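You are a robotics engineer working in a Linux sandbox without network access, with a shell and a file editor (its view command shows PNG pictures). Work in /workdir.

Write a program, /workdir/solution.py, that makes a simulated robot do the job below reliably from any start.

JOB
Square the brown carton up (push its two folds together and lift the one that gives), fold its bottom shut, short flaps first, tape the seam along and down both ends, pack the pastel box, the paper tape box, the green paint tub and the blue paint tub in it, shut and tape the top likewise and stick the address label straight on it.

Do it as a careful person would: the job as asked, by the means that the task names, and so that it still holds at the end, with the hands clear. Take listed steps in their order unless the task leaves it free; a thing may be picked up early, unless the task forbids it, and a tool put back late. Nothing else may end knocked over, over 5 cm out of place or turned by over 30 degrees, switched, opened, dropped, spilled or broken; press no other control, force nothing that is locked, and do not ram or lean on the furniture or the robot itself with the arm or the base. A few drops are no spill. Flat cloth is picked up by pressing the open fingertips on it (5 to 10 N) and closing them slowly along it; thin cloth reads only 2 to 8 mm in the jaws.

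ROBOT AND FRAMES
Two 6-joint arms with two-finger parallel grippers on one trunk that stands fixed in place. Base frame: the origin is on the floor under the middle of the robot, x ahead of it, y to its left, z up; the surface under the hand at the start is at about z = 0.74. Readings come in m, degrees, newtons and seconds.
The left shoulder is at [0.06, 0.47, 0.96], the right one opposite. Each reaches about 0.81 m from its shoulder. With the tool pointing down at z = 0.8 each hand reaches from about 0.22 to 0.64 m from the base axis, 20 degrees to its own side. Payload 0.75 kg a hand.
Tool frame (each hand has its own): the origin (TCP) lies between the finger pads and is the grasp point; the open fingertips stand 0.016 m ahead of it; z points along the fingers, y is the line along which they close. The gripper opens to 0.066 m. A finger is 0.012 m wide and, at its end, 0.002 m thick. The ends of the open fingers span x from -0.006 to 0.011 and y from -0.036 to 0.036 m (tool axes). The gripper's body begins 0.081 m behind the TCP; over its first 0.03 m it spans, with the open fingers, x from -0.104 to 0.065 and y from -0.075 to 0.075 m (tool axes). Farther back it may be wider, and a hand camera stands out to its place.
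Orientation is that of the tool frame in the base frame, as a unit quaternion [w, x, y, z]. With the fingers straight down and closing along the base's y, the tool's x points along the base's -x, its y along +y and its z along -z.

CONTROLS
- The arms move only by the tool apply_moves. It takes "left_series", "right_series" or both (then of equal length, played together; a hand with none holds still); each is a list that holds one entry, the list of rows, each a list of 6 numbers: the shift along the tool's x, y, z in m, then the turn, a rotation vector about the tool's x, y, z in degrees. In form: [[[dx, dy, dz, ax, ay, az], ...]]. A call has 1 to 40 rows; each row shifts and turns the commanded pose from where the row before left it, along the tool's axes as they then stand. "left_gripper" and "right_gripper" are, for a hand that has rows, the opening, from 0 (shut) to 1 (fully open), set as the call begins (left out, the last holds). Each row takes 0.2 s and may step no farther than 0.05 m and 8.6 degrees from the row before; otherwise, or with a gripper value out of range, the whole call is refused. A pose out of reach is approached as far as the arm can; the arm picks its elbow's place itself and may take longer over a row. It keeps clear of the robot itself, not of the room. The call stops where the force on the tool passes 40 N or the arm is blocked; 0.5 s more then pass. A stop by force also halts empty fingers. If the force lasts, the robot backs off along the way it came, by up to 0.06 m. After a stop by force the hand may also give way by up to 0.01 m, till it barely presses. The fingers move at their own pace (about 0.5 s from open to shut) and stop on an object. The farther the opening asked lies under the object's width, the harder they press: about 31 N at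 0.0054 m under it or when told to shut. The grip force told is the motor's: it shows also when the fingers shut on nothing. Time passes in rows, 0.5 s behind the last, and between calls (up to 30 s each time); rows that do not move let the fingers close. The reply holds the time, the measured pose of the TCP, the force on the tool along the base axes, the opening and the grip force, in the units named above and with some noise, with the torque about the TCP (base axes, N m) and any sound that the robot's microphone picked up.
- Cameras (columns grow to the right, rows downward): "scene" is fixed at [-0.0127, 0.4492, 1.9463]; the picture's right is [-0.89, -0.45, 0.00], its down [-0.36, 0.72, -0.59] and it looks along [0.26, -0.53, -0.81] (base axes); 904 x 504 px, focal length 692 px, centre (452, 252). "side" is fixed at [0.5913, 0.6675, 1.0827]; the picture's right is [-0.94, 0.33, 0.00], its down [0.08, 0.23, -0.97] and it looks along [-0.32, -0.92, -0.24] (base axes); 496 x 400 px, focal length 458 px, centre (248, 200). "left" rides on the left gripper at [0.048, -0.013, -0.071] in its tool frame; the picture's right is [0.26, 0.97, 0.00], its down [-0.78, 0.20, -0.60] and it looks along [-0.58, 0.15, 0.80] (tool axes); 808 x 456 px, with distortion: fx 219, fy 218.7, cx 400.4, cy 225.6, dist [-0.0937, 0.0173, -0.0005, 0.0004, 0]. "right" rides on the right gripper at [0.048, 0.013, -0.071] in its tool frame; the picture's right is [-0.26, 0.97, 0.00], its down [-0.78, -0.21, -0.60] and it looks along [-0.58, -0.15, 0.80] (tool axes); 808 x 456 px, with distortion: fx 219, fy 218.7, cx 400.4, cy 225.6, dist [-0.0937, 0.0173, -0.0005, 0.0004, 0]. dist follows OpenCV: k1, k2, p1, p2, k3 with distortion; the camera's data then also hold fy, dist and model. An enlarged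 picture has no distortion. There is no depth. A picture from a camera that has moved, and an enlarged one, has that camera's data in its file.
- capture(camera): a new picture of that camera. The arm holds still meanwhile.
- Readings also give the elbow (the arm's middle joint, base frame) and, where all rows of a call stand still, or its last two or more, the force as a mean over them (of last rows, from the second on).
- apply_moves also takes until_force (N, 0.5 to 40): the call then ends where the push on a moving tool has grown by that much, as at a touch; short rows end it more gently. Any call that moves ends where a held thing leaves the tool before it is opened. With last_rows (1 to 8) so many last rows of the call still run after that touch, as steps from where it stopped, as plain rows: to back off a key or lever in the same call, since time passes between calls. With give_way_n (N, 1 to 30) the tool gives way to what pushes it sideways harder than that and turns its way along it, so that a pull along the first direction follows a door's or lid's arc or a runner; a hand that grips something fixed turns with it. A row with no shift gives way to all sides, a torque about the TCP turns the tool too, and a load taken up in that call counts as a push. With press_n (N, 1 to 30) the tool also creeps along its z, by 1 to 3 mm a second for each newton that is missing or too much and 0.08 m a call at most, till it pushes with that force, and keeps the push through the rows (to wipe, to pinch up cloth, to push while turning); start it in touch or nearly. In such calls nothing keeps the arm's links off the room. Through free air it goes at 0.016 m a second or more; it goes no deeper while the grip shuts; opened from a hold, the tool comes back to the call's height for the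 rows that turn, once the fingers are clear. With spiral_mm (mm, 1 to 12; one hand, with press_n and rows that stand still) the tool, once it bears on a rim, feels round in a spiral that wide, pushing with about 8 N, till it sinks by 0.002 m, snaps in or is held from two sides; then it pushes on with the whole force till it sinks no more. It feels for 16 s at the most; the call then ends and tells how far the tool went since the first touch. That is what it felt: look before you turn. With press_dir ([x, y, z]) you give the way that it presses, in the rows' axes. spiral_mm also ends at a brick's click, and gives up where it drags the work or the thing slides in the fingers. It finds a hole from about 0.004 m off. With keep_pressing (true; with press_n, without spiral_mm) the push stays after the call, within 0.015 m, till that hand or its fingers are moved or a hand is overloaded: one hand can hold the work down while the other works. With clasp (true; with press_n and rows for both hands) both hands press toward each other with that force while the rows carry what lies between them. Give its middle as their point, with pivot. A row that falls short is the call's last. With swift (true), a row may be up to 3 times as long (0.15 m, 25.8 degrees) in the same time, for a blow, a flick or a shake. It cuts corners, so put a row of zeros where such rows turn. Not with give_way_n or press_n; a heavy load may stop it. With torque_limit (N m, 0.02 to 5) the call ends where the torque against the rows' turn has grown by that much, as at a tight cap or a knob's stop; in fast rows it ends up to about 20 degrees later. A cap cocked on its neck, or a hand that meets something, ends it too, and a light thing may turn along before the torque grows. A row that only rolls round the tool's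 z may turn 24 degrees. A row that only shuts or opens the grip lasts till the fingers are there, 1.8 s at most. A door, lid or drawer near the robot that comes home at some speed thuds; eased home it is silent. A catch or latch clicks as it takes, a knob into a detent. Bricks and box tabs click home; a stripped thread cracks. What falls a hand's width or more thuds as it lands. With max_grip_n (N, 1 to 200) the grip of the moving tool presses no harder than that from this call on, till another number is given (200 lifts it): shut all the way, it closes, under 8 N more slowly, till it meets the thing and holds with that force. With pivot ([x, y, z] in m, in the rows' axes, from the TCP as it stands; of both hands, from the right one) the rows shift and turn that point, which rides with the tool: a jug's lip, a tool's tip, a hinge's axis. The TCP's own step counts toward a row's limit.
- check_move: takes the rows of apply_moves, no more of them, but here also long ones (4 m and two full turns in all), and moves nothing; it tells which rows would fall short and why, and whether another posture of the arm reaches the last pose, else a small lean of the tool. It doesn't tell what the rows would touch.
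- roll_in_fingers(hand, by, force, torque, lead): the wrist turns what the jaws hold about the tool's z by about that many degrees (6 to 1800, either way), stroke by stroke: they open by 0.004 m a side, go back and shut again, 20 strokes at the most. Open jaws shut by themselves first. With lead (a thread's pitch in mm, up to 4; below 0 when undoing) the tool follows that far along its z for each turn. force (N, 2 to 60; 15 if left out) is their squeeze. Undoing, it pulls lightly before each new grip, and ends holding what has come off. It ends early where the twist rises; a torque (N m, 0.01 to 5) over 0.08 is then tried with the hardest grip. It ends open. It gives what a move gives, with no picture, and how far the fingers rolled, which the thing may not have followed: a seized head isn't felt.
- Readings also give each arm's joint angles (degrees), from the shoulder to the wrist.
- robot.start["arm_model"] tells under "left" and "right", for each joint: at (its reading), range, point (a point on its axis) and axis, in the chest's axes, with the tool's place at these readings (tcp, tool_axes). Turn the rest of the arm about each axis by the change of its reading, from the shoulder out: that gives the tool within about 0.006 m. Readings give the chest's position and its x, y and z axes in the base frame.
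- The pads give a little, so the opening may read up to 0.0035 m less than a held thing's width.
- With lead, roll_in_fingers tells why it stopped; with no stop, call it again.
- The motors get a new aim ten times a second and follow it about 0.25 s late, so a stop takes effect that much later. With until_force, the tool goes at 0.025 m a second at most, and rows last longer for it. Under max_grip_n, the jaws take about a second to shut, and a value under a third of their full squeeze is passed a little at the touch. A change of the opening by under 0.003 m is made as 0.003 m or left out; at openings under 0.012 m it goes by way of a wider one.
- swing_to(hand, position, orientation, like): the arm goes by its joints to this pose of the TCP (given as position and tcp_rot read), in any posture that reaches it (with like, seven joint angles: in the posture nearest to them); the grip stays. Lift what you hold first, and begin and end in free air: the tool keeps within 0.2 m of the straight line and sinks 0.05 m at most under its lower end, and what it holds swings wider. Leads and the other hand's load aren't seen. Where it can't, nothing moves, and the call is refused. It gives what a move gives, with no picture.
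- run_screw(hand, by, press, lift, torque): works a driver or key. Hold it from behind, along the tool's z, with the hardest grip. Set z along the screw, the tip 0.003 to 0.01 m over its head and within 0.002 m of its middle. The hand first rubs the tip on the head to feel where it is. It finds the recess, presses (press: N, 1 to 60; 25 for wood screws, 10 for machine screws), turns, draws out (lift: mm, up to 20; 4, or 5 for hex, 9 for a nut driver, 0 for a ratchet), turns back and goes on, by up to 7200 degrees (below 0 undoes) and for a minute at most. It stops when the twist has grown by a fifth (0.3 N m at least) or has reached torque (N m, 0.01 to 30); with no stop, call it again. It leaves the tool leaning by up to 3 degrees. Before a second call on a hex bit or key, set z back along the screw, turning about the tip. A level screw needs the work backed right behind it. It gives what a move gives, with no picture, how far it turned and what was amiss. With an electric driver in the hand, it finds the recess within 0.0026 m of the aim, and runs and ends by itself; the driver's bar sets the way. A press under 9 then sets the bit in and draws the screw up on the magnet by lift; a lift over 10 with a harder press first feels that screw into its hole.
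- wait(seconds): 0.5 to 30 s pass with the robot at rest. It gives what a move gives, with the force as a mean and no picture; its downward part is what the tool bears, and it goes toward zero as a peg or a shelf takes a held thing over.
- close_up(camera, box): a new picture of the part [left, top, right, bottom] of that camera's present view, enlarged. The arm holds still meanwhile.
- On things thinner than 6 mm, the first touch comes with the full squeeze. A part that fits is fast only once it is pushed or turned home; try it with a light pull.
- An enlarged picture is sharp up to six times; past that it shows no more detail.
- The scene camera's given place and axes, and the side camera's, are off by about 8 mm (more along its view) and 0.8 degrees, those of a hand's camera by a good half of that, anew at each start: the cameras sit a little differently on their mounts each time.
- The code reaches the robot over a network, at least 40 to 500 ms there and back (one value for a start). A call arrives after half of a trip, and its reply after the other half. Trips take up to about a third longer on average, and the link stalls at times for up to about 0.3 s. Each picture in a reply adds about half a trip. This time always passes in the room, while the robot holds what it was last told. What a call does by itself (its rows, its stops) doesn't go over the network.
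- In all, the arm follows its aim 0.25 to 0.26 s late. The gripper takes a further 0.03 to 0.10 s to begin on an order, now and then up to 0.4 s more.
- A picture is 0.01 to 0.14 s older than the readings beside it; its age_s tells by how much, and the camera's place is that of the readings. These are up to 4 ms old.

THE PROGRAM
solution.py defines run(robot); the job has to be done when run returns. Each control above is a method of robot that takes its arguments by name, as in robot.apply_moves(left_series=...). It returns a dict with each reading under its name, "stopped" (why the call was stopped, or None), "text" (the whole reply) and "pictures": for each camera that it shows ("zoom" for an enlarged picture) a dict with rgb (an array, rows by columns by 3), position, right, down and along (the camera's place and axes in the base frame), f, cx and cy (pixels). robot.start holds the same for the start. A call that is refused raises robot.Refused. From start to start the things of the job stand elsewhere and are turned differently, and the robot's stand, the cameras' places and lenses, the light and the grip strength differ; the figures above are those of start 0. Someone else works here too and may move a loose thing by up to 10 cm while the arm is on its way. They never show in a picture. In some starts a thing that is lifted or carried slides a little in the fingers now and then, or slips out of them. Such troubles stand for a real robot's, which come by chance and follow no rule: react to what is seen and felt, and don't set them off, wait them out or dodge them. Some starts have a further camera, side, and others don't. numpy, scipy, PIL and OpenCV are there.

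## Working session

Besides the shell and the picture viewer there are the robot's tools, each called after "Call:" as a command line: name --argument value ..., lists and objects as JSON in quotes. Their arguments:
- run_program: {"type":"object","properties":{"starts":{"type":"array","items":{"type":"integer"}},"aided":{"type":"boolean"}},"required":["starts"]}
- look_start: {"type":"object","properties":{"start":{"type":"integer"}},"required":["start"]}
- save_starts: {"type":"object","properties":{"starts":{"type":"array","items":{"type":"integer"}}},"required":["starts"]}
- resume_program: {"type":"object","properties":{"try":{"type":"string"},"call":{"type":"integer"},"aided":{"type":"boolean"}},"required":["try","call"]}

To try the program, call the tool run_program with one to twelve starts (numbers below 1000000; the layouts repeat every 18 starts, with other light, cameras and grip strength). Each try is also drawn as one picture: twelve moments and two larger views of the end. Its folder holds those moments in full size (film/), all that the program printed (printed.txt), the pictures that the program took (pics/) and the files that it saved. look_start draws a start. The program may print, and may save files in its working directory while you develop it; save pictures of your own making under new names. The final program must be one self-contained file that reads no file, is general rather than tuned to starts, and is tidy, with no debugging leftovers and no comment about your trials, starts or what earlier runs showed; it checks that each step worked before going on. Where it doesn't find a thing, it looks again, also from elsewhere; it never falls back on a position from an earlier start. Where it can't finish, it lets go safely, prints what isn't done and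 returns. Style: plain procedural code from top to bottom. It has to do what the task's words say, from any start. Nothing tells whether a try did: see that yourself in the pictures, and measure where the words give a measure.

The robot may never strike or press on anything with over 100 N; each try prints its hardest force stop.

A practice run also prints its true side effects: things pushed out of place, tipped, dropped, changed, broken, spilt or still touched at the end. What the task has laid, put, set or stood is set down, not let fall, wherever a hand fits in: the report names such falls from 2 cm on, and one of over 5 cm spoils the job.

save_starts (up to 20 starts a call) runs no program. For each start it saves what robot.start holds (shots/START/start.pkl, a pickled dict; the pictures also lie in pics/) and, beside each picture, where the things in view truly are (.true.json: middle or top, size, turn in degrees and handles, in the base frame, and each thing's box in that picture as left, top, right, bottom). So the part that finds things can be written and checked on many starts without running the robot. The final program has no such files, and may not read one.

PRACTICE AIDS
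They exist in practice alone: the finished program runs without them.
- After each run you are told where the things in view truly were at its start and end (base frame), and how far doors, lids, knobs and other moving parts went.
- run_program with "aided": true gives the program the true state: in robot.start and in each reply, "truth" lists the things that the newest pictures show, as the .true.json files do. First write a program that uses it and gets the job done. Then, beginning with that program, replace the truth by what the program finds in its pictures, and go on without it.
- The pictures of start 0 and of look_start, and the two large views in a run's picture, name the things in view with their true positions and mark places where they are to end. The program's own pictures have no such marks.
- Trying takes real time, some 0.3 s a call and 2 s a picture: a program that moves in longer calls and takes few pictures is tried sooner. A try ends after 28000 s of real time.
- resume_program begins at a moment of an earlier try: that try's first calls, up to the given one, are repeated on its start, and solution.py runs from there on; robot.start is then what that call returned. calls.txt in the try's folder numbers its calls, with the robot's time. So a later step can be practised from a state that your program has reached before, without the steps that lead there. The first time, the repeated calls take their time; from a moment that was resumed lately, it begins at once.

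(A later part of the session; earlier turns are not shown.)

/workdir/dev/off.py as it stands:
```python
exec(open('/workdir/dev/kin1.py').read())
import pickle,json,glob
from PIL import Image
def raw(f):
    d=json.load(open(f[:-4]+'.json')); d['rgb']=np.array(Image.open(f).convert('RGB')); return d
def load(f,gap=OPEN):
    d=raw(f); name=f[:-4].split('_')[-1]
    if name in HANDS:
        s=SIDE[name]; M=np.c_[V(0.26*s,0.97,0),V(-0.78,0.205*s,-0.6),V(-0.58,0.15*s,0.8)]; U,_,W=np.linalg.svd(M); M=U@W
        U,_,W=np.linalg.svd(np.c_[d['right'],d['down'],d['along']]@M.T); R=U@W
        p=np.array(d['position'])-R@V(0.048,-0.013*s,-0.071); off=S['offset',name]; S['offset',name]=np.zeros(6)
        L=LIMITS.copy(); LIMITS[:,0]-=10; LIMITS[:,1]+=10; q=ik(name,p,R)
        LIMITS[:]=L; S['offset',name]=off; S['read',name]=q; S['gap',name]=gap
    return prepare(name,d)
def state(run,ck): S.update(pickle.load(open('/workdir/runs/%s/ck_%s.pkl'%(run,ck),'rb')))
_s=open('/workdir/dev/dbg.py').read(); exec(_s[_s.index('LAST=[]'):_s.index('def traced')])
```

```bash
cd /workdir; cat src/f_tape.py
```

```text
# ------------------------------------------------------------------- taping

# In the gun's own axes: its roller, its nose, the middle of its roll, and the two places where the handle is taken.
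ROLLER, NOSE, ROLL = V(0.1415, -0.051, 0), V(0.153, -0.015, -0.029), V(0.037, 0.010, 0)
HANDLE, TAIL, HANDLE_WIDTH = V(-0.055, -0.015, -0.002), V(-0.123, -0.015, -0.002), 0.0227
# A place (x, y, yaw) between the stand, the wall and the carton, where the hand has room all round a gun that has fallen.
CLEAR = V(0.435, -0.465, 20)
# How far from the carton's middle the roller touches an end wall, and for each end: its side, the gun's lean,
# how much the roller sinks as it is pressed in, and how far it is pressed in at most.
END = 0.1156
FAR, NEAR = (1, 110, 0.5, 0.044), (-1, 36, 0.7, 0.036)


def gun_way():
    """The gun's yaw, or the nearest that keeps the wrist's last joint off its limit while the gun is taken."""
    x, y, yaw = S['seen', 'tape gun']
    return max(yaw, heading(V(x, y, 0) + rot(Z, yaw) @ HANDLE - shoulder('right')) + 8 - S['offset', 'right'][5])


def gun_near(at, within=(0.02, 0.02, 12)):
    return S['gun side'] > 0 and (np.abs(wrap(S['seen', 'tape gun'] - at)) < within).all()


def gun_handy():
    """Whether the gun lies right side up where the hand has room for it: where it was first taken, or in the open."""
    return 'gun side' in S and (gun_near(S.get('gun home', S['seen', 'tape gun'])) or gun_near(CLEAR, (0.08, 0.07, 35)))


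def spot_gun(pics, near, span):
    """Look for the gun round a place, and see which side up it lies."""
    S['seen', 'tape gun'] = S['seen', 'fallen gun'] = S['seen', 'gun on edge'] = near
    upright, fallen = [spot(pics, name, TABLE, span) for name in ('tape gun', 'fallen gun')]
    S['gun side'] = np.sign(upright - fallen)
    if fallen > upright:
        S['seen', 'tape gun'] = S['seen', 'fallen gun']
    return upright or fallen


def find_gun(attempt):
    """True if the gun is seen from close by, ready to be taken. If not, look for it from afar and make it ready."""
    for _ in range(3):
        if gun_handy():
            x, y, yaw = at = S['seen', 'tape gun']
            spot_gun([look_at('right', V(x, y, TABLE + 0.05) - 0.03 * axes(yaw)[0], 0.2, gun_way() + 4, 10, 180)], at, 0.12)
            if gun_handy() and gun_near(at, (0.03, 0.03, 20)):
                return True
    pics = [picture('scene')] + [look_at('right', V(0.41, -0.47, TABLE), 0.28, 20 * (attempt % 3), 5, twist) for twist in (160, 0)]
    if spot_gun(pics, V(0.41, -0.46, 0), 0.25):
        if not gun_handy():
            right_gun()
    elif spot(pics, 'gun on edge', TABLE, 0.25):
        topple_gun()
    return False


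def leaning(d):
    """Axes for a hand that reaches into a corner, d short of the open, and keeps its body out of it."""
    return turned(np.clip(250 * V(-d[1], d[0], 0), (-25, 0, 0), 25)) @ aim()


def topple_gun():
    """Tip a gun that has come to stand on edge onto its side, by drawing the top of its roll toward the open."""
    x, y, yaw = S['seen', 'gun on edge']
    u, v = axes(yaw)
    top, d = V(x, y, TABLE + 0.102) + 0.015 * u, V(CLEAR[0] - x, CLEAR[1] - y, 0)
    v = v if d @ v > 0 else -v
    slide('right', (top + 0.004 * v, leaning(d)), (top + 0.07 * v, leaning(d)), 6, 0)


def right_gun():
    """Draw a gun that has fallen into the open. Once there, hang it by its tail, turn it and lay it down right side up."""
    (x, y, yaw), side = S['seen', 'tape gun'], S['gun side']
    p, u = V(x, y, TABLE + 0.029) + rot(Z, yaw) @ (TAIL * (1, side, side)), axes(yaw)[0]
    if oblong(*(p - CLEAR)[:2], 0.29, 0.23) > 0:
        hub, d = V(x, y, TABLE + 0.056) + 0.03 * u, V(CLEAR[0] - x, CLEAR[1] - y, 0) + 0.03 * u
        slide('right', (hub, leaning(d)), (hub + d + 0.02 * axes(heading(d))[0], aim()), 12, 0)
        S['seen', 'tape gun'] = V(x, y, yaw) + d
        return
    twist = 180 * (abs(wrap(yaw)) > 135)
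    R = aim(yaw, -10, twist)
    swing('right', (p - 0.1 * R[:, 2], R), grip=0.06)
    settle('right')
    go('right', (p, R), step=0.012)
    if lag('right')[2] < 0.007:
        go('right', grip=0, hold=5, max_grip_n=12)
    if holds('right', HANDLE_WIDTH):
        S['load', 'right'], S['hang'] = 0.35, (TAIL, 90)
        go('right', (p + 0.1 * Z, R), (V(*CLEAR[:2], 1.07), aim(yaw, 12, twist)), step=0.012)
        set_jaws(0, ['right'], max_grip_n=200)
        lay_gun(CLEAR, twist + 180 * (side < 0))
    go('right', grip=0.06, hold=2)
    rise('right', 1.0)


def see_hang(reaches):
    """Where the fingers hold the gun and how far it has swung in them, from the outline of its roll. False if it isn't made out."""
    pic, (p, R), (held, swung) = picture('right'), S['at', 'right'], S['hang']

    def model(x):
        G = R @ aim(0, x[3], 180).T
        return posed([drum(ROLL, 0.053, 0.024)], p - G @ x[:3], G)

    x, share = fit([pic], model, [*held, swung], [0.008, 0.003, 0.003, 4], 'tan', reaches)
    seen = share > 0.35 and abs(x[3] - swung) < 10 and abs(x[0] - held[0]) < 0.015
    if seen:
        S['hang'] = V(x[0], HANDLE[1], x[2]), x[3]
    return seen


def take_gun():
    """Lift the gun with a light grip, so that it swings till its handle rests against the hand, and then hold it fast."""
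    rise('right', 1.0)
    for attempt in range(12):
        if not find_gun(attempt):
            continue
        (x, y, yaw), way = S['seen', 'tape gun'], gun_way()
        p, R = V(x, y, TABLE + 0.029) + rot(Z, yaw) @ HANDLE, aim(way, 10, 180)
        swing('right', (p - 0.05 * R[:, 2], R), grip=0.06)
        settle('right')
        go('right', (p, R), step=0.012)
        if way > yaw:
            shift('right', -(0.026 + 0.0017 * (way - yaw)) * axes(yaw)[1], step=0.005)
            shift('right', 0.008 * axes(yaw)[1])
        elif lag('right')[2] < 0.007:
            S.setdefault('gun home', V(x, y, yaw))
            go('right', grip=0, hold=5, max_grip_n=12)
        if holds('right', HANDLE_WIDTH):
            S['load', 'right'], S['hang'] = 0.35, (HANDLE, 50)
            go('right', *gun_arc(S['seen', 'tape gun'])[::-1], (p + 0.2 * Z, R), step=0.012)
            set_jaws(0, ['right'], max_grip_n=200)
            S['hang'] = HANDLE - V(0.005, 0, 0.005), 50
            if holds('right', HANDLE_WIDTH) and see_hang((40, 30, 18, 10, 5, 3)):
                return
            lay_gun(S['gun home'])
        go('right', grip=0.06, hold=2)
        rise('right', 1.0)
    raise Failed('the tape gun could not be taken')


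def carry(*way, **options):
    """Take the gun through poses, unless it is lost."""
    if holds('right', HANDLE_WIDTH):
        go('right', *way, **options)


def gun_arc(at, twist=180):
    """The hand's way down to the table when the gun's nose rests on it. By its tail it hangs steeper than by its handle."""
    nose, arm = V(*at[:2], TABLE + 0.029) + rot(Z, at[2]) @ NOSE, V(S['hang'][0][0], *HANDLE[1:]) - NOSE
    leans = [(8 * k, 2.4 * k) for k in range(11)] if arm[0] < -0.26 else [(8 * k, 10) for k in range(6)]
    return [(nose + rot(Z, at[2]) @ rot(Y, lean) @ arm, aim(at[2], pitch, twist)) for lean, pitch in leans[::-1]]


def lay_gun(at, twist=180):
    """Lay the gun down at a place. The hand turns on the way there, and does so well away from its own shoulder."""
    arc = gun_arc(at, twist)
    p, R = arc[0]
    rise('right', 1.0)
    swing('right', (V(max(p[0], 0.39), p[1], p[2] + 0.08), R))
    carry((p + 0.01 * Z, R), step=0.012)
    carry(*arc, step=0.012, max_grip_n=15)
    S['load', 'right'], S['seen', 'tape gun'], S['gun side'] = 0.0, at, 1
    go('right', grip=0.06, hold=2)
    shift('right', -0.1 * arc[-1][1][:, 2])


def put_gun_back():
    """See that the gun lies where it was taken from; if it has slipped on the way there, fetch it."""
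    for attempt in range(10):
        if find_gun(attempt):
            if gun_near(S['gun home']):
                return
            take_gun()
            lay_gun(S['gun home'])
    raise Failed('the tape gun could not be put back')


def gun_pose(along, up, lean, aside=0.0):
    """The hand's pose that has the roller so far along the seam and above the lid, the gun leaning so far from level."""
    c, _, u, v = frame()
    co, si = cs(lean)
    x, y = co * u - si * Z, si * u + co * Z
    G, (held, swung) = np.c_[x, y, np.cross(x, y)], S['hang']
    return c + along * u + aside * v + (LID + up) * Z + G @ (held - ROLLER), G @ aim(0, swung, 180)


def roll(*way):
    """Take the roller through places (along, up, lean), as long as the gun is held; gives the sounds that were heard."""
    before = len(S['heard'])
    carry(*[gun_pose(*at) for at in way], step=0.005, turn=2)
    S['roller'] = way[-1]
    return S['heard'][before:]


def sight(*way):
    """Bring the roller to a place in the air and put it right there, since the gun may have slid in the fingers."""
    roll(*way)
    see_hang((14, 8, 4, 3))
    roll(way[-1])
    settle('right')


def hold_lid(point, R, force):
    """Press the long flaps shut with the left hand."""
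    swing('left', drawn_in('left', *put(point + 0.08 * Z, R, LOW)), grip=OPEN)
    settle('left')
    go('left', put(point, R, LOW), step=0.008)
    for share in (0.7, 1, 1.25):
        S['push', 'left'] = -share * force * Z
        go('left', hold=3)
        if share >= 1 and lag('left')[2] < 0.002:
            return


def let_lid():
    S['push', 'left'] = 0 * Z
    p, R = goal('left')
    go('left', drawn_in('left', p + 0.06 * Z, R), step=0.008)


def tape_wall(end, depths):
    """Roll over a stretch of an end wall, pressing ever farther in, till tape is heard to come off the roll.

    The gun yields in the fingers as it is pressed, and that lowers the roller; so the hand rises to make up for it."""
    side, lean, drop, most = end
    while True:
        sounds = roll(*[(side * (END - S['into']), drop * S['into'] - depth, lean) for depth in depths])
        if sounds[-1:] == ['rip'] or S['into'] > most:
            return sounds[-1:] == ['rip']
        S['into'] += 0.004


def tape_far_end():
    """Start the strip low on the far wall and bring it up over the edge."""
    swing('right', gun_pose(0.13, 0.06, 100, -0.13))
    carry(gun_pose(0.135, 0.0, 104, -0.06), gun_pose(0.13, -0.045, 110), step=0.012)
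    S['roller'], S['into'] = (0.13, -0.045, 110), 0.026
    sight(S['roller'])
    started = [tape_wall(FAR, depths) for depths in ((0.054, 0.044), (0.032, 0.026))]
    S['heard'] = []
    tape_wall(FAR, (0.014, 0.01))
    sight((0.112, 0.006, 110), (0.108, 0.026, 104), (0.086, 0.026, 95))
    S['up'] = 0.012
    return any(started)


def tape_lid(*places):
    """Roll along the lid through places (along, lean). Where no tape comes off, go back and bear down lower."""
    for (last, was), (along, lean) in zip(places, places[1:]):
        for _ in range(3):
            S['push', 'right'] = -5 * Z
            sounds = roll((last, S['up'], was), (along, S['up'], lean))
            S['up'] = max(S['up'] + min(lag('right')[2], 0) - 0.003 * (not sounds), 0)
            if sounds:
                break
            S['push', 'right'] = 0 * Z
            sight((along, 0.024, lean), (last, 0.024, was))
        if not sounds or 'snap' in S['heard']:
            return False
    return True


def tape_near_end():
    """Bring the strip over the edge and down the near wall, and tip the gun till its blade cuts."""
    roll((-0.112, S['up'], 48))
    S['push', 'right'] = 0 * Z
    sight((-0.122, 0.012, 46), (-0.135, 0.01, 42), (-0.135, -0.014, 36))
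    S['into'] = 0.01
    whole = tape_wall(NEAR, (0.02, 0.026)) and 'snap' not in S['heard']
    S['into'] += 0.002
    tape_wall(NEAR, (0.044, 0.052))
    along, up, _ = S['roller']
    for lean in (44, 52, 60):
        if roll((along, up, lean))[-1:] == ['snap']:
            break
    roll((-0.15, up + 0.005, lean))
    return whole


def lay_tape():
    """Tape up the far end, along the seam and down the near end. True if that made one unbroken strip."""
    c, yaw, u, v = frame()
    top = c + LID * Z
    hold_lid(top - 0.06 * u, aim(yaw, 40), 18)
    whole = tape_far_end() and tape_lid((0.086, 93), (0.063, 87), (0.04, 82))
    if whole:
        let_lid()
        shift('left', 0.1 * v - 0.02 * u)
        hold_lid(top + 0.056 * v, aim(yaw - 90, 50), 14)
        whole = tape_lid((0.04, 82), (0.012, 78), (-0.016, 73), (-0.044, 67), (-0.072, 58), (-0.1, 50)) and tape_near_end()
    S['push', 'right'] = 0 * Z
    along, _, lean = S['roller']
    carry(gun_pose(along, 0.06, lean), step=0.015)
    let_lid()
    shift('left', 0.08 * v + 0.04 * Z)
    carry(gun_pose(0, 0.08, 70), gun_pose(0.05, 0.08, 70, -0.12))
    return whole


def tape_seam():
    S.pop('gun home', None)
    long = 52
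    for _ in range(4):
        take_gun()
        find_carton(95, long, ('left',))
        whole = lay_tape()
        lay_gun(S['gun home'])
        long = find_carton(95, 90).min()
        if whole and long > 62:
            return
    raise Failed('the tape did not take')
```

```bash
cd /workdir; ls runs | tail -15; ls runs/107_start175 runs/107_start175/film; ls runs/107_start175/pics | wc -l; sed -n 280,700p runs/107_start175/calls.txt | awk '{printf "%s:%d:%s ", $1,$2,substr($4,1,5)}'; echo; sed -n 498,503p runs/107_start175/calls.txt | cut -c1-400
```

```text
104_start173
105_start172
106_start172
107_start174
107_start175
107_start176
107_start177
107_start178
107_start179
107_start180
107_start181
107_start182
107_start183
107_start184
107_start188
runs/107_start175:
cal.pkl
calls.txt
film
film.png
pics
printed.txt
solution.py

runs/107_start175/film:
00_0s.png
01_98s.png
02_246s.png
03_536s.png
04_771s.png
05_976s.png
06_1099s.png
07_1283s.png
08_1459s.png
09_1693s.png
10_1938s.png
11_2252s.png
326
280:686:apply 281:689:apply 282:691:apply 283:693:apply 284:695:apply 285:697:apply 286:699:apply 287:705:apply 288:705:captu 289:707:apply 290:710:apply 291:714:apply 292:716:apply 293:718:apply 294:724:apply 295:725:apply 296:729:apply 297:730:apply 298:732:apply 299:736:apply 300:739:apply 301:742:apply 302:746:apply 303:750:apply 304:752:apply 305:757:apply 306:757:captu 307:758:apply 308:760:apply 309:761:apply 310:763:apply 311:764:apply 312:767:apply 313:769:apply 314:771:apply 315:773:apply 316:775:apply 317:777:apply 318:781:apply 319:783:apply 320:786:apply 321:788:apply 322:792:apply 323:799:apply 324:805:apply 325:807:apply 326:811:apply 327:813:apply 328:815:apply 329:818:apply 330:821:apply 331:829:apply 332:829:captu 333:829:captu 334:829:captu 335:832:apply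 336:835:apply 337:835:captu 338:835:captu 339:835:captu 340:840:apply 341:841:apply 342:841:captu 343:842:captu 344:842:captu 345:849:apply 346:854:apply 347:854:captu 348:857:apply 349:859:apply 350:861:apply 351:865:apply 352:871:apply 353:873:apply 354:873:captu 355:876:apply 356:876:captu 357:877:captu 358:879:apply 359:880:captu 360:880:captu 361:886:apply 362:887:apply 363:891:apply 364:892:apply 365:894:apply 366:896:apply 367:904:apply 368:909:apply 369:910:apply 370:910:captu 371:912:apply 372:913:apply 373:916:apply 374:918:apply 375:920:apply 376:922:apply 377:924:apply 378:926:apply 379:928:apply 380:930:apply 381:937:apply 382:937:captu 383:939:apply 384:940:apply 385:941:apply 386:943:apply 387:944:apply 388:947:apply 389:949:apply 390:952:apply 391:959:apply 392:965:apply 393:968:apply 394:972:apply 395:974:apply 396:976:apply 397:978:apply 398:981:apply 399:989:apply 400:989:captu 401:989:captu 402:989:captu 403:992:apply 404:994:apply 405:994:captu 406:994:captu 407:995:captu 408:999:apply 409:1001:apply 410:1001:captu 411:1001:captu 412:1001:captu 413:1006:apply 414:1007:apply 415:1007:captu 416:1008:captu 417:1008:captu 418:1015:apply 419:1020:apply 420:1020:captu 421:1023:apply 422:1025:apply 423:1027:apply 424:1031:apply 425:1037:apply 426:1039:apply 427:1039:captu 428:1043:apply 429:1043:captu 430:1043:captu 431:1046:apply 432:1048:apply 433:1049:apply 434:1051:apply 435:1054:apply 436:1056:apply 437:1058:apply 438:1060:apply 439:1067:apply 440:1072:apply 441:1073:apply 442:1073:captu 443:1075:apply 444:1076:apply 445:1077:apply 446:1081:apply 447:1083:apply 448:1085:apply 449:1087:apply 450:1089:apply 451:1095:apply 452:1095:captu 453:1097:apply 454:1098:apply 455:1099:apply 456:1103:apply 457:1106:apply 458:1109:apply 459:1111:apply 460:1117:apply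 461:1118:apply 462:1119:apply 463:1123:apply 464:1125:apply 465:1127:apply 466:1130:apply 467:1133:apply 468:1136:apply 469:1140:apply 470:1144:apply 471:1148:apply 472:1148:captu 473:1150:apply 474:1152:apply 475:1153:apply 476:1154:apply 477:1156:apply 478:1160:apply 479:1162:apply 480:1167:apply 481:1167:captu 482:1169:apply 483:1172:apply 484:1174:apply 485:1176:apply 486:1177:apply 487:1179:apply 488:1181:apply 489:1183:apply 490:1185:apply 491:1188:apply 492:1190:apply 493:1194:apply 494:1197:apply 495:1200:apply 496:1201:apply 497:1205:apply 498:1212:apply 499:1219:apply 500:1221:apply 501:1225:apply 502:1226:wait 503:1227:swing 504:1228:apply 505:1230:apply 506:1232:apply 507:1236:apply 508:1244:apply 509:1244:captu 510:1244:captu 511:1244:captu 512:1247:apply 513:1249:apply 514:1249:captu 515:1250:captu 516:1250:captu 517:1261:apply 518:1261:captu 519:1265:apply 520:1266:apply 521:1268:apply 522:1272:apply 523:1278:apply 524:1280:apply 525:1280:captu 526:1283:apply 527:1283:captu 528:1283:captu 529:1287:apply 530:1288:apply 531:1289:apply 532:1291:apply 533:1294:apply 534:1296:apply 535:1298:apply 536:1300:apply 537:1308:apply 538:1312:apply 539:1313:apply 540:1313:captu 541:1315:apply 542:1316:apply 543:1318:apply 544:1321:apply 545:1323:apply 546:1325:apply 547:1327:apply 548:1329:apply 549:1331:apply 550:1337:apply 551:1337:captu 552:1339:apply 553:1342:apply 554:1345:apply 555:1348:apply 556:1350:apply 557:1356:apply 558:1359:apply 559:1361:apply 560:1363:apply 561:1366:apply 562:1370:apply 563:1373:apply 564:1377:apply 565:1381:apply 566:1383:apply 567:1388:apply 568:1388:captu 569:1389:apply 570:1391:apply 571:1392:apply 572:1395:apply 573:1397:apply 574:1399:apply 575:1401:apply 576:1403:apply 577:1406:apply 578:1409:apply 579:1412:apply 580:1415:apply 581:1417:apply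 582:1421:apply 583:1428:apply 584:1431:apply 585:1435:apply 586:1437:apply 587:1439:apply 588:1441:apply 589:1445:apply 590:1453:apply 591:1453:captu 592:1453:captu 593:1453:captu 594:1456:apply 595:1458:apply 596:1458:captu 597:1458:captu 598:1458:captu 599:1469:apply 600:1469:captu 601:1472:apply 602:1474:apply 603:1482:apply 604:1482:captu 605:1482:captu 606:1482:captu 607:1490:apply 608:1498:apply 609:1500:apply 610:1501:apply 611:1503:apply 612:1504:apply 613:1505:apply 614:1507:apply 615:1508:wait 616:1509:swing 617:1510:swing 618:1511:apply 619:1513:apply 620:1514:apply 621:1519:apply 622:1524:apply 623:1528:apply 624:1531:apply 625:1534:apply 626:1538:apply 627:1543:apply 628:1546:apply 629:1546:captu 630:1546:captu 631:1546:captu 632:1550:apply 633:1554:apply 634:1556:apply 635:1557:apply 636:1558:apply 637:1561:apply 638:1563:apply 639:1567:apply 640:1588:wait 641:1590:apply 642:1594:apply 643:1596:apply 644:1598:apply 645:1601:apply 646:1605:apply 647:1605:captu 648:1605:captu 649:1605:captu 650:1608:apply 651:1611:apply 652:1614:apply 653:1615:captu 654:1619:apply 655:1619:captu 656:1626:apply 657:1626:captu 658:1631:apply 659:1633:apply 660:1633:captu 661:1634:apply 662:1635:apply 663:1637:apply 664:1638:apply 665:1640:apply 666:1641:apply 667:1644:apply 668:1647:apply 669:1648:apply 670:1652:apply 671:1654:apply 672:1656:apply 673:1658:apply 674:1660:apply 675:1662:apply 676:1664:apply 677:1668:apply 678:1671:apply 679:1671:captu 680:1673:apply 681:1675:apply 682:1675:captu 683:1676:apply 684:1678:apply 685:1681:apply 686:1683:apply 687:1685:apply 688:1688:apply 689:1690:apply 690:1692:apply 691:1694:apply 692:1696:apply 693:1698:apply 694:1702:apply 695:1705:apply 696:1705:captu 697:1707:apply 698:1709:apply 699:1709:captu 700:1710:apply 
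498 1212.5 s apply_moves
499 1219.1 s apply_moves
500 1221.5 s apply_moves
501 1225.2 s apply_moves
502 1226.3 s wait
503 1227.1 s swing_to
```

```bash
cd /workdir; cat src/a_motion.py; cat src/h_run.py
```

```text
"""Square a flat carton up, fold and tape its bottom, pack it, fold and tape its top and stick the label on.

The steps are listed in STEPS, at the end. Lengths are in m, angles in degrees and forces in N; a pose is a point and
the tool's axes, a place on the table is x, y and yaw. S holds what is known so far: each arm's calibration, goal and
readings, and where each thing was last seen.
"""
from itertools import product

import numpy as np
import cv2
from scipy.ndimage import map_coordinates
from scipy.optimize import least_squares
from scipy.spatial.transform import Rotation

HANDS = ('left', 'right')
X, Y, Z = np.eye(3)
TABLE, STAND, STAND_EDGE = 0.74, 0.833, 0.17
OPEN = 0.066
TIP = np.array([0.002, 0.0, 0.016])
LIMITS = np.array([[-175, 175], [-104, 70], [2, 178], [-175, 175], [-105, 126], [-175, 175]], float)
GIVE = np.array([0.57, 0.22, 0.22, 0.9, 0.9, 0.0])
WRIST_TO_TOOL = np.array([[0, 0, 1], [0, 1, 0], [-1, 0, 0.0]])
S = {}


class Failed(Exception):
    """A step could not be done."""


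# ---------------------------------------------------------------- geometry

def V(*a):
    return np.array(a, float)


def cs(deg):
    return np.cos(np.radians(deg)), np.sin(np.radians(deg))


def wrap(deg, period=360):
    return (deg + period / 2) % period - period / 2


def rot(axis, deg):
    c, s = cs(deg)
    x, y, z = axis
    return c * np.eye(3) + s * np.array([[0, -z, y], [z, 0, -x], [-y, x, 0]]) + (1 - c) * np.outer(axis, axis)


def turn_of(R):
    return np.degrees(Rotation.from_matrix(R).as_rotvec())


def turned(vector):
    return Rotation.from_rotvec(np.radians(vector)).as_matrix()


def heading(d):
    return np.degrees(np.arctan2(d[1], d[0]))


def axes(yaw):
    c, s = cs(yaw)
    return V(c, s, 0), V(-s, c, 0)


def aim(yaw=0, pitch=0, roll=0):
    """Tool axes: the fingers rise by pitch from straight down toward yaw, then roll about themselves."""
    return rot(Z, yaw) @ rot(Y, -pitch) @ np.diag([-1.0, 1, -1]) @ rot(Z, roll)


def put(point, R, part=TIP):
    """The tool pose that brings a part of the hand (tool axes) to a point."""
    return point - R @ part, R


# -------------------------------------------------------------- kinematics

def shoulder(h):
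    return V(0.06, 0.47 if h == 'left' else -0.47, 0.96)


def chain(h, q):
    """Elbow, wrist, TCP and tool axes at these joint angles."""
    s = -1 if h == 'left' else 1
    R = rot(Z, s * q[0]) @ rot(Y, q[1])
    elbow = shoulder(h) + R @ V(0.06, 0, 0.3)
    R = R @ rot(Y, q[2] - 90)
    wrist = elbow + 0.3 * R[:, 0]
    R = R @ rot(X, s * q[3]) @ rot(Y, q[4]) @ rot(X, s * q[5])
    return elbow, wrist, wrist + 0.2 * R[:, 0], R @ WRIST_TO_TOOL


def fk(h, q):
    return chain(h, q)[2:]


def ik(h, p, R):
    """Joint angles for a pose, with the elbow up and the wrist bent down; None where the arm can't take it."""
    s = -1 if h == 'left' else 1
    w = p - 0.2 * R[:, 2] - shoulder(h)
    a, b, d = np.hypot(0.06, 0.3), 0.3, np.linalg.norm(w)
    if not 0.05 < d < a + b - 0.003:
        return None
    rise = np.degrees(np.arcsin(w[2] / d) + np.arccos((a * a + d * d - b * b) / (2 * a * d)))
    q2 = np.degrees(np.arctan2(0.3, 0.06)) - rise
    q3 = 270 - np.degrees(np.arccos((a * a + b * b - d * d) / (2 * a * b))) - rise - q2
    M = (rot(Z, heading(w)) @ rot(Y, q2 + q3 - 90)).T @ R @ WRIST_TO_TOOL.T
    q4 = np.degrees(np.arctan2(M[1, 0], -M[2, 0]))
    q6 = np.degrees(np.arctan2(M[0, 1], M[0, 2]))
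    q = V(s * heading(w), q2, q3, s * q4, np.degrees(np.arccos(np.clip(M[0, 0], -1, 1))), s * q6)
    read = q - S['offset', h]
    return q if (read > LIMITS[:, 0] + 1).all() and (read < LIMITS[:, 1] - 1).all() else None


def play(h, q):
    """Middle and half width of the band in which sag and friction let each joint rest off its command."""
    elbow, wrist, tcp, R = chain(h, q)
    s = -1 if h == 'left' else 1
    out, side = axes(heading(wrist - shoulder(h)))
    parts = [(0.75, (elbow + wrist) / 2), (0.75, wrist + 0.085 * R[:, 2])]
    g3 = 9.81 * sum(m * (p - elbow) @ out for m, p in parts)
    g2 = 9.81 * sum(m * (p - shoulder(h)) @ out for m, p in parts + [(0.4, elbow)])
    forearm = (wrist - elbow) / 0.3
    hinges = [(s * Z, shoulder(h)), (side, shoulder(h)), (side, elbow), (s * forearm, wrist),
              (rot(forearm, s * q[3]) @ side, wrist), (s * R[:, 2], wrist)]
    force = -S['push', h] - 9.81 * S['load', h] * Z
    torque = np.array([axis @ np.cross(tcp - p, force) for axis, p in hinges])
    middle = V(0, 0.13 + 0.19 * g2, 0.175 * g3 - 0.07, 0, 0, 0) + GIVE * torque
    half = V(0.18, 0.58 + 0.08 * abs(g2 + torque[1]), 0.23 + 0.075 * abs(g3 + torque[2]), 0.2, 0.25, 0.2)
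    return middle + S['trim', h], half


# ------------------------------------------------------------------ motion

def take(reply):
    """Keep the readings of a reply, with the joints' offsets put right."""
    for h in HANDS:
        if h + '_position' in reply:
            q = np.delete(np.array(reply[h + '_joint angles'], float), 2)
            p, R = fk(h, q + S['offset', h])
            S['read', h] = q
            S['at', h] = p + reply[h + '_position'] - fk(h, q)[0], R
            S['gap', h] = reply[h + '_finger_gap']
            S['force', h] = np.array(reply.get(h + '_mean force', reply[h + '_wrist_force']))
    for line in reply.get('text', '').split('\n'):
        if line.startswith('heard:'):
            S['heard'] += line[6:].replace(',', ' ').split()
    return reply


def call(name, **args):
    return take(getattr(S['robot'], name)(**args))


def wait(seconds):
    while seconds > 0:
        call('wait', seconds=float(np.clip(seconds, 0.5, 30)))
        seconds -= 30


def joints(h):
    return S['read', h] + S['offset', h]


def goal(h):
    return fk(h, S['goal', h])


def swing_joints(h, q):
    """An absolute move by the joints; it also makes the controller's command known again."""
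    order = q - S['offset', h] - play(h, q)[0]
    p, R = fk(h, order)
    x, y, z, w = Rotation.from_matrix(R).as_quat()
    reply = call('swing_to', hand=h, position=p.tolist(), orientation=[w, x, y, z], like=np.insert(order, 2, 0).tolist())
    S['goal', h], S['order', h] = q, order
    if reply['stopped']:
        S['goal', h], S['order', h] = joints(h), S['read', h]
    return reply


def relax(*hands):
    """Command the hands to where they are."""
    for h in hands:
        swing_joints(h, joints(h))


def send(orders, grip={}, **options):
    """Play lists of commanded joint angles, equally long, for one hand or both."""
    poses = {h: [fk(h, q) for q in [S['order', h]] + o] for h, o in orders.items()}
    rows = {h: [] for h in orders}
    for k in range(len(next(iter(orders.values())))):
        steps = {h: (p[k], p[k + 1][0] - p[k][0], turn_of(p[k][1].T @ p[k + 1][1])) for h, p in poses.items()}
        n = int(max(max(np.linalg.norm(d) / 0.049, np.linalg.norm(t) / 8.5) for _, d, t in steps.values())) + 1
        for h, ((_, R), d, t) in steps.items():
            rows[h] += [np.r_[(R @ turned(t * i / n)).T @ d / n, t / n].round(9).tolist() for i in range(n)]
    count = len(next(iter(rows.values())))
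    size = -(-count // -(-count // 40))
    for first in range(0, count, size):
        args = {h + '_series': [r[first:first + size]] for h, r in rows.items()}
        args.update({h + '_gripper': float(np.clip(g / OPEN, 0, 1)) for h, g in grip.items()})
        reply = call('apply_moves', **args, **options)
        if not reply['stopped'] and 'out of reach' in reply['text']:
            reply['stopped'] = 'out of reach'
        if reply['stopped']:
            wait(0.5)
            relax(*(HANDS if 'now the measured one' in reply['text'] else orders))
            return reply['stopped']
    for h, o in orders.items():
        S['order', h] = o[-1]
    return None


def drive(paths, grip={}, hold=0, **options):
    """Follow lists of true joint angles, taking up the friction on the way and letting go of it at the end."""
    orders = {}
    for h, path in paths.items():
        last, side, orders[h] = S['goal', h], np.zeros(6), []
        for q in path:
            middle, half = play(h, q)
            side = np.where(np.abs(q - last) > 0.01, np.sign(q - last), side)
            orders[h].append(q - S['offset', h] - middle + side * half)
            last = q
        orders[h] += [orders[h][-1]] * 2 + [last - S['offset', h] - middle] * (1 + hold)
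        S['goal', h] = last
    return send(orders, grip, **options)


def move(ways, step=0.03, turn=6, **options):
    """Take one hand or both along straight lines through poses (point, axes); None keeps either."""
    ways = {h: w if isinstance(w, list) else [w] for h, w in ways.items()}
    paths = {h: [] for h in ways}
    now = {h: goal(h) for h in ways}
    for k in range(max(map(len, ways.values()))):
        legs = {}
        for h, way in ways.items():
            p, R = way[min(k, len(way) - 1)]
            p, R = now[h][0] if p is None else p, now[h][1] if R is None else R
            legs[h] = now[h], p - now[h][0], turn_of(now[h][1].T @ R)
            now[h] = p, R
        n = int(max(max(np.linalg.norm(d) / step, np.linalg.norm(t) / turn) for _, d, t in legs.values()) - 1e-6) + 1
        for h, ((p, R), d, t) in legs.items():
            for i in range(1, n + 1):
                q = ik(h, p + d * i / n, R @ turned(t * i / n))
                if q is None or np.abs(q - (paths[h] or [S['goal', h]])[-1]).max() > 60:
                    raise Failed('the %s arm has no way to %s' % (h, np.round(p + d, 3)))
                paths[h].append(q)
    return drive(paths, **options)


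def go(h, *way, grip=None, **options):
    return move({h: list(way) or [(None, None)]}, grip={} if grip is None else {h: grip}, **options)


def set_jaws(gap, hands=HANDS, **options):
    poses = {h: goal(h) for h in hands}
    for _ in range(4):
        if not move(poses, grip={h: gap for h in hands}, hold=2, **options):
            return


def shift(h, d, **options):
    return go(h, (goal(h)[0] + d, None), **options)


def lag(h):
    """How far the hand is from where it was sent."""
    return S['at', h][0] - goal(h)[0]


def settle(*hands, within=0.0015):
    """In free air, correct what the friction model has missed."""
    for _ in range(4):
        off = [h for h in hands if np.linalg.norm(lag(h)) > within]
        if not off:
            return
        paths = {h: [S['goal', h]] for h in off}
        for h in off:
            S['trim', h] = np.clip(S['trim', h] + 0.5 * (joints(h) - S['goal', h]), -1.5, 1.5)
            S['goal', h] = joints(h)
        drive(paths)


def swing_path(h, q, over):
    """Joint angles that turn the hand as a move by the joints would, but keep it on a line, or a bow over it, if the arm can."""
    start, here, there = S['goal', h], goal(h)[0], fk(h, q)[0]
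    n = int(max((np.linalg.norm(there - here) + 2 * over) / 0.035, np.abs(q - start).max() / 7)) + 1
    path = [start]
    for t in np.arange(1, n + 1) / n:
        plain = start + (q - start) * t
        p, R = fk(h, plain)
        for share in (1, 0.75, 0.5, 0.25, 0):
            step = ik(h, p + share * (here + (there - here) * t + over * np.sqrt(4 * t * (1 - t)) * Z - p), R)
            if step is not None and np.abs(step - path[-1]).max() < 25:
                break
        path.append(plain if step is None else step)
    return path[1:]


def swing(h, pose, grip=None):
    """Go to a pose through free air; if the hand is stopped on the way, try a higher one."""
    q = ik(h, *pose)
    if q is None:
        raise Failed('the %s arm cannot reach %s' % (h, np.round(pose[0], 3)))
    for over in (0, 0.04, 0.08):
        if not drive({h: swing_path(h, q, over)}, {} if grip is None else {h: grip}):
            return
    raise Failed('the %s arm is held up on its way to %s' % (h, np.round(pose[0], 3)))


def begin(robot):
    S.clear()
    S.update(robot=robot, heard=[], taken={})
    for h in HANDS:
        S['offset', h], S['trim', h] = np.zeros((2, 6))
        S['load', h], S['push', h] = 0.0, np.zeros(3)
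    take(robot.start)
    relax(*HANDS)
# ------------------------------------------------------------------ the job

STEPS = [
    ('look the table over', get_ready),
    ('set the goods aside', clear_table),
    ('square the carton up', square_up),
    ('stand it bottom up', stand_up),
    ('fold the bottom shut', fold_shut),
    ('tape the bottom', tape_seam),
    ('put the tape gun back', put_gun_back),
    ('turn the carton over', flip),
    ('open its top wide', splay),
    ('pack the goods', pack_all),
    ('fold the top shut', fold_shut),
    ('tape the top', tape_seam),
    ('stick the label on', stick_label),
    ('put the tape gun back', put_gun_back),
]


def let_go():
    """Put back whatever is held and take the hands away."""
    S['push', 'left'] = S['push', 'right'] = 0 * Z
    if S['load', 'right']:
        rise('right', 1.2)
        lay_gun(S['gun home'])
    if S['taken']:
        move({h: [drawn_in(h, V(*p[:2], goal(h)[0][2]), R), (p, R)] for h, (p, R) in S['taken'].items()}, step=0.01)
    set_jaws(OPEN)
    rest('right', 'left')


def run(robot):
    begin(robot)
    for k, (_, step) in enumerate(STEPS):
        try:
            step()
        except (Failed, robot.Refused) as reason:
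            print('Stopped, as %s. Not done: %s.' % (reason, '; '.join(name for name, _ in STEPS[k:])))
            break
    try:
        let_go()
    except (Failed, robot.Refused) as reason:
        print('The hands are not clear, as %s.' % reason)
```

```bash
cd /workdir; cat runs/107_start175/printed.txt | head; ls runs/107_start175/pics | grep png | tr '\n' ' '; cat dev/plain.py; cat dev/mont.py
```

```text
000_left.png 000_right.png 000_scene.png 000_side.png 007_scene.png 010_right.png 013_right.png 016_right.png 019_right.png 021_right.png 024_right.png 029_left.png 032_left.png 035_left.png 038_left.png 041_left.png 043_left.png 051_scene.png 054_right.png 057_right.png 060_right.png 064_scene.png 066_left.png 068_left.png 071_left.png 074_left.png 092_left.png 096_left.png 113_left.png 117_left.png 133_left.png 139_right.png 164_left.png 165_right.png 166_scene.png 181_left.png 182_right.png 183_scene.png 213_left.png 214_right.png 215_scene.png 236_left.png 237_right.png 238_scene.png 268_left.png 269_right.png 270_scene.png 280_left.png 281_right.png 282_scene.png 298_left.png 299_right.png 300_scene.png 302_right.png 309_right.png 311_left.png 312_scene.png 320_right.png 331_right.png 350_right.png 378_left.png 379_right.png 380_scene.png 383_left.png 384_right.png 385_scene.png 388_left.png 389_right.png 390_scene.png 393_right.png 400_right.png 402_left.png 403_scene.png 405_left.png 406_scene.png 416_right.png 429_right.png 448_left.png 449_right.png 450_scene.png 453_left.png 454_right.png 455_scene.png 458_left.png 459_right.png 460_scene.png 463_left.png 464_right.png 465_scene.png 468_right.png 475_right.png 477_left.png 478_scene.png 490_right.png 500_right.png 521_right.png 531_right.png 560_left.png 561_right.png 562_scene.png 565_left.png 566_right.png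 567_scene.png 569_right.png 576_right.png 578_left.png 579_scene.png 591_right.png 602_right.png 620_right.png 644_left.png 645_right.png 646_scene.png 649_left.png 650_right.png 651_scene.png 653_right.png 657_left.png 658_right.png 659_scene.png 682_left.png 683_right.png 684_scene.png 700_left.png 701_right.png 702_scene.png 706_right.png 708_right.png 710_right.png 713_right.png 732_right.png 735_right.png 750_right.png 753_right.png 769_right.png 772_right.png 790_left.png 791_right.png 792_scene.png 818_left.png 819_right.png 820_scene.png 834_left.png 835_right.png 836_scene.png 839_right.png 845_right.png 847_left.png 848_scene.png 856_right.png 866_right.png 885_right.png 892_right.png 913_left.png 914_right.png 915_scene.png 920_left.png 922_left.png 933_left.png 935_right.png 936_scene.png 974_right.png 977_right.png # offline helpers for runs of the plain build
exec(open('/workdir/dev/off.py').read())
import os
def files(run): return sorted(glob.glob('/workdir/runs/%s/pics/*.png'%run),key=lambda f:int(f.split('/')[-1].split('_')[0]))
def num(f): return int(f.split('/')[-1].split('_')[0])
def cal(run):
    c='/workdir/runs/%s/cal.pkl'%run
    for h in HANDS: S['offset',h]=np.zeros(6); S['mount',h]=np.zeros(6); S['trim',h]=np.zeros(6); S['load',h]=0; S['push',h]=0*Z
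    S['mount','scene']=np.zeros(6)
    if os.path.exists(c): S.update(pickle.load(open(c,'rb'))); return
    fs=[f for f in files(run) if num(f)>0][:13]
    ps=[load(f) for f in fs]; x,share=calibrate(ps[0],ps[1:]); S['share']=share
    pickle.dump({k:v for k,v in S.items() if k=='share' or k[0] in('offset','mount','white')},open(c,'wb'))
def P(run,n,gap=OPEN): return load([f for f in files(run) if num(f)==n][0],gap)
#!/usr/bin/env python3
"""mont.py cols width files...: montage -> pics/a.png"""
import sys
from PIL import Image, ImageDraw
cols,W=int(sys.argv[1]),int(sys.argv[2]); fs=sys.argv[3:]; H=W*9//16
M=Image.new('RGB',(W*cols,H*((len(fs)+cols-1)//cols)))
for k,f in enumerate(fs):
    im=Image.open(f).convert('RGB'); im.thumbnail((W,H),Image.LANCZOS); d=ImageDraw.Draw(im); d.rectangle([0,0,60,11],fill='black'); d.text((2,0),f.split('/')[-1][:-4],fill='yellow'); M.paste(im,(k%cols*W,k//cols*H))
M.save('/workdir/pics/a.png')
```

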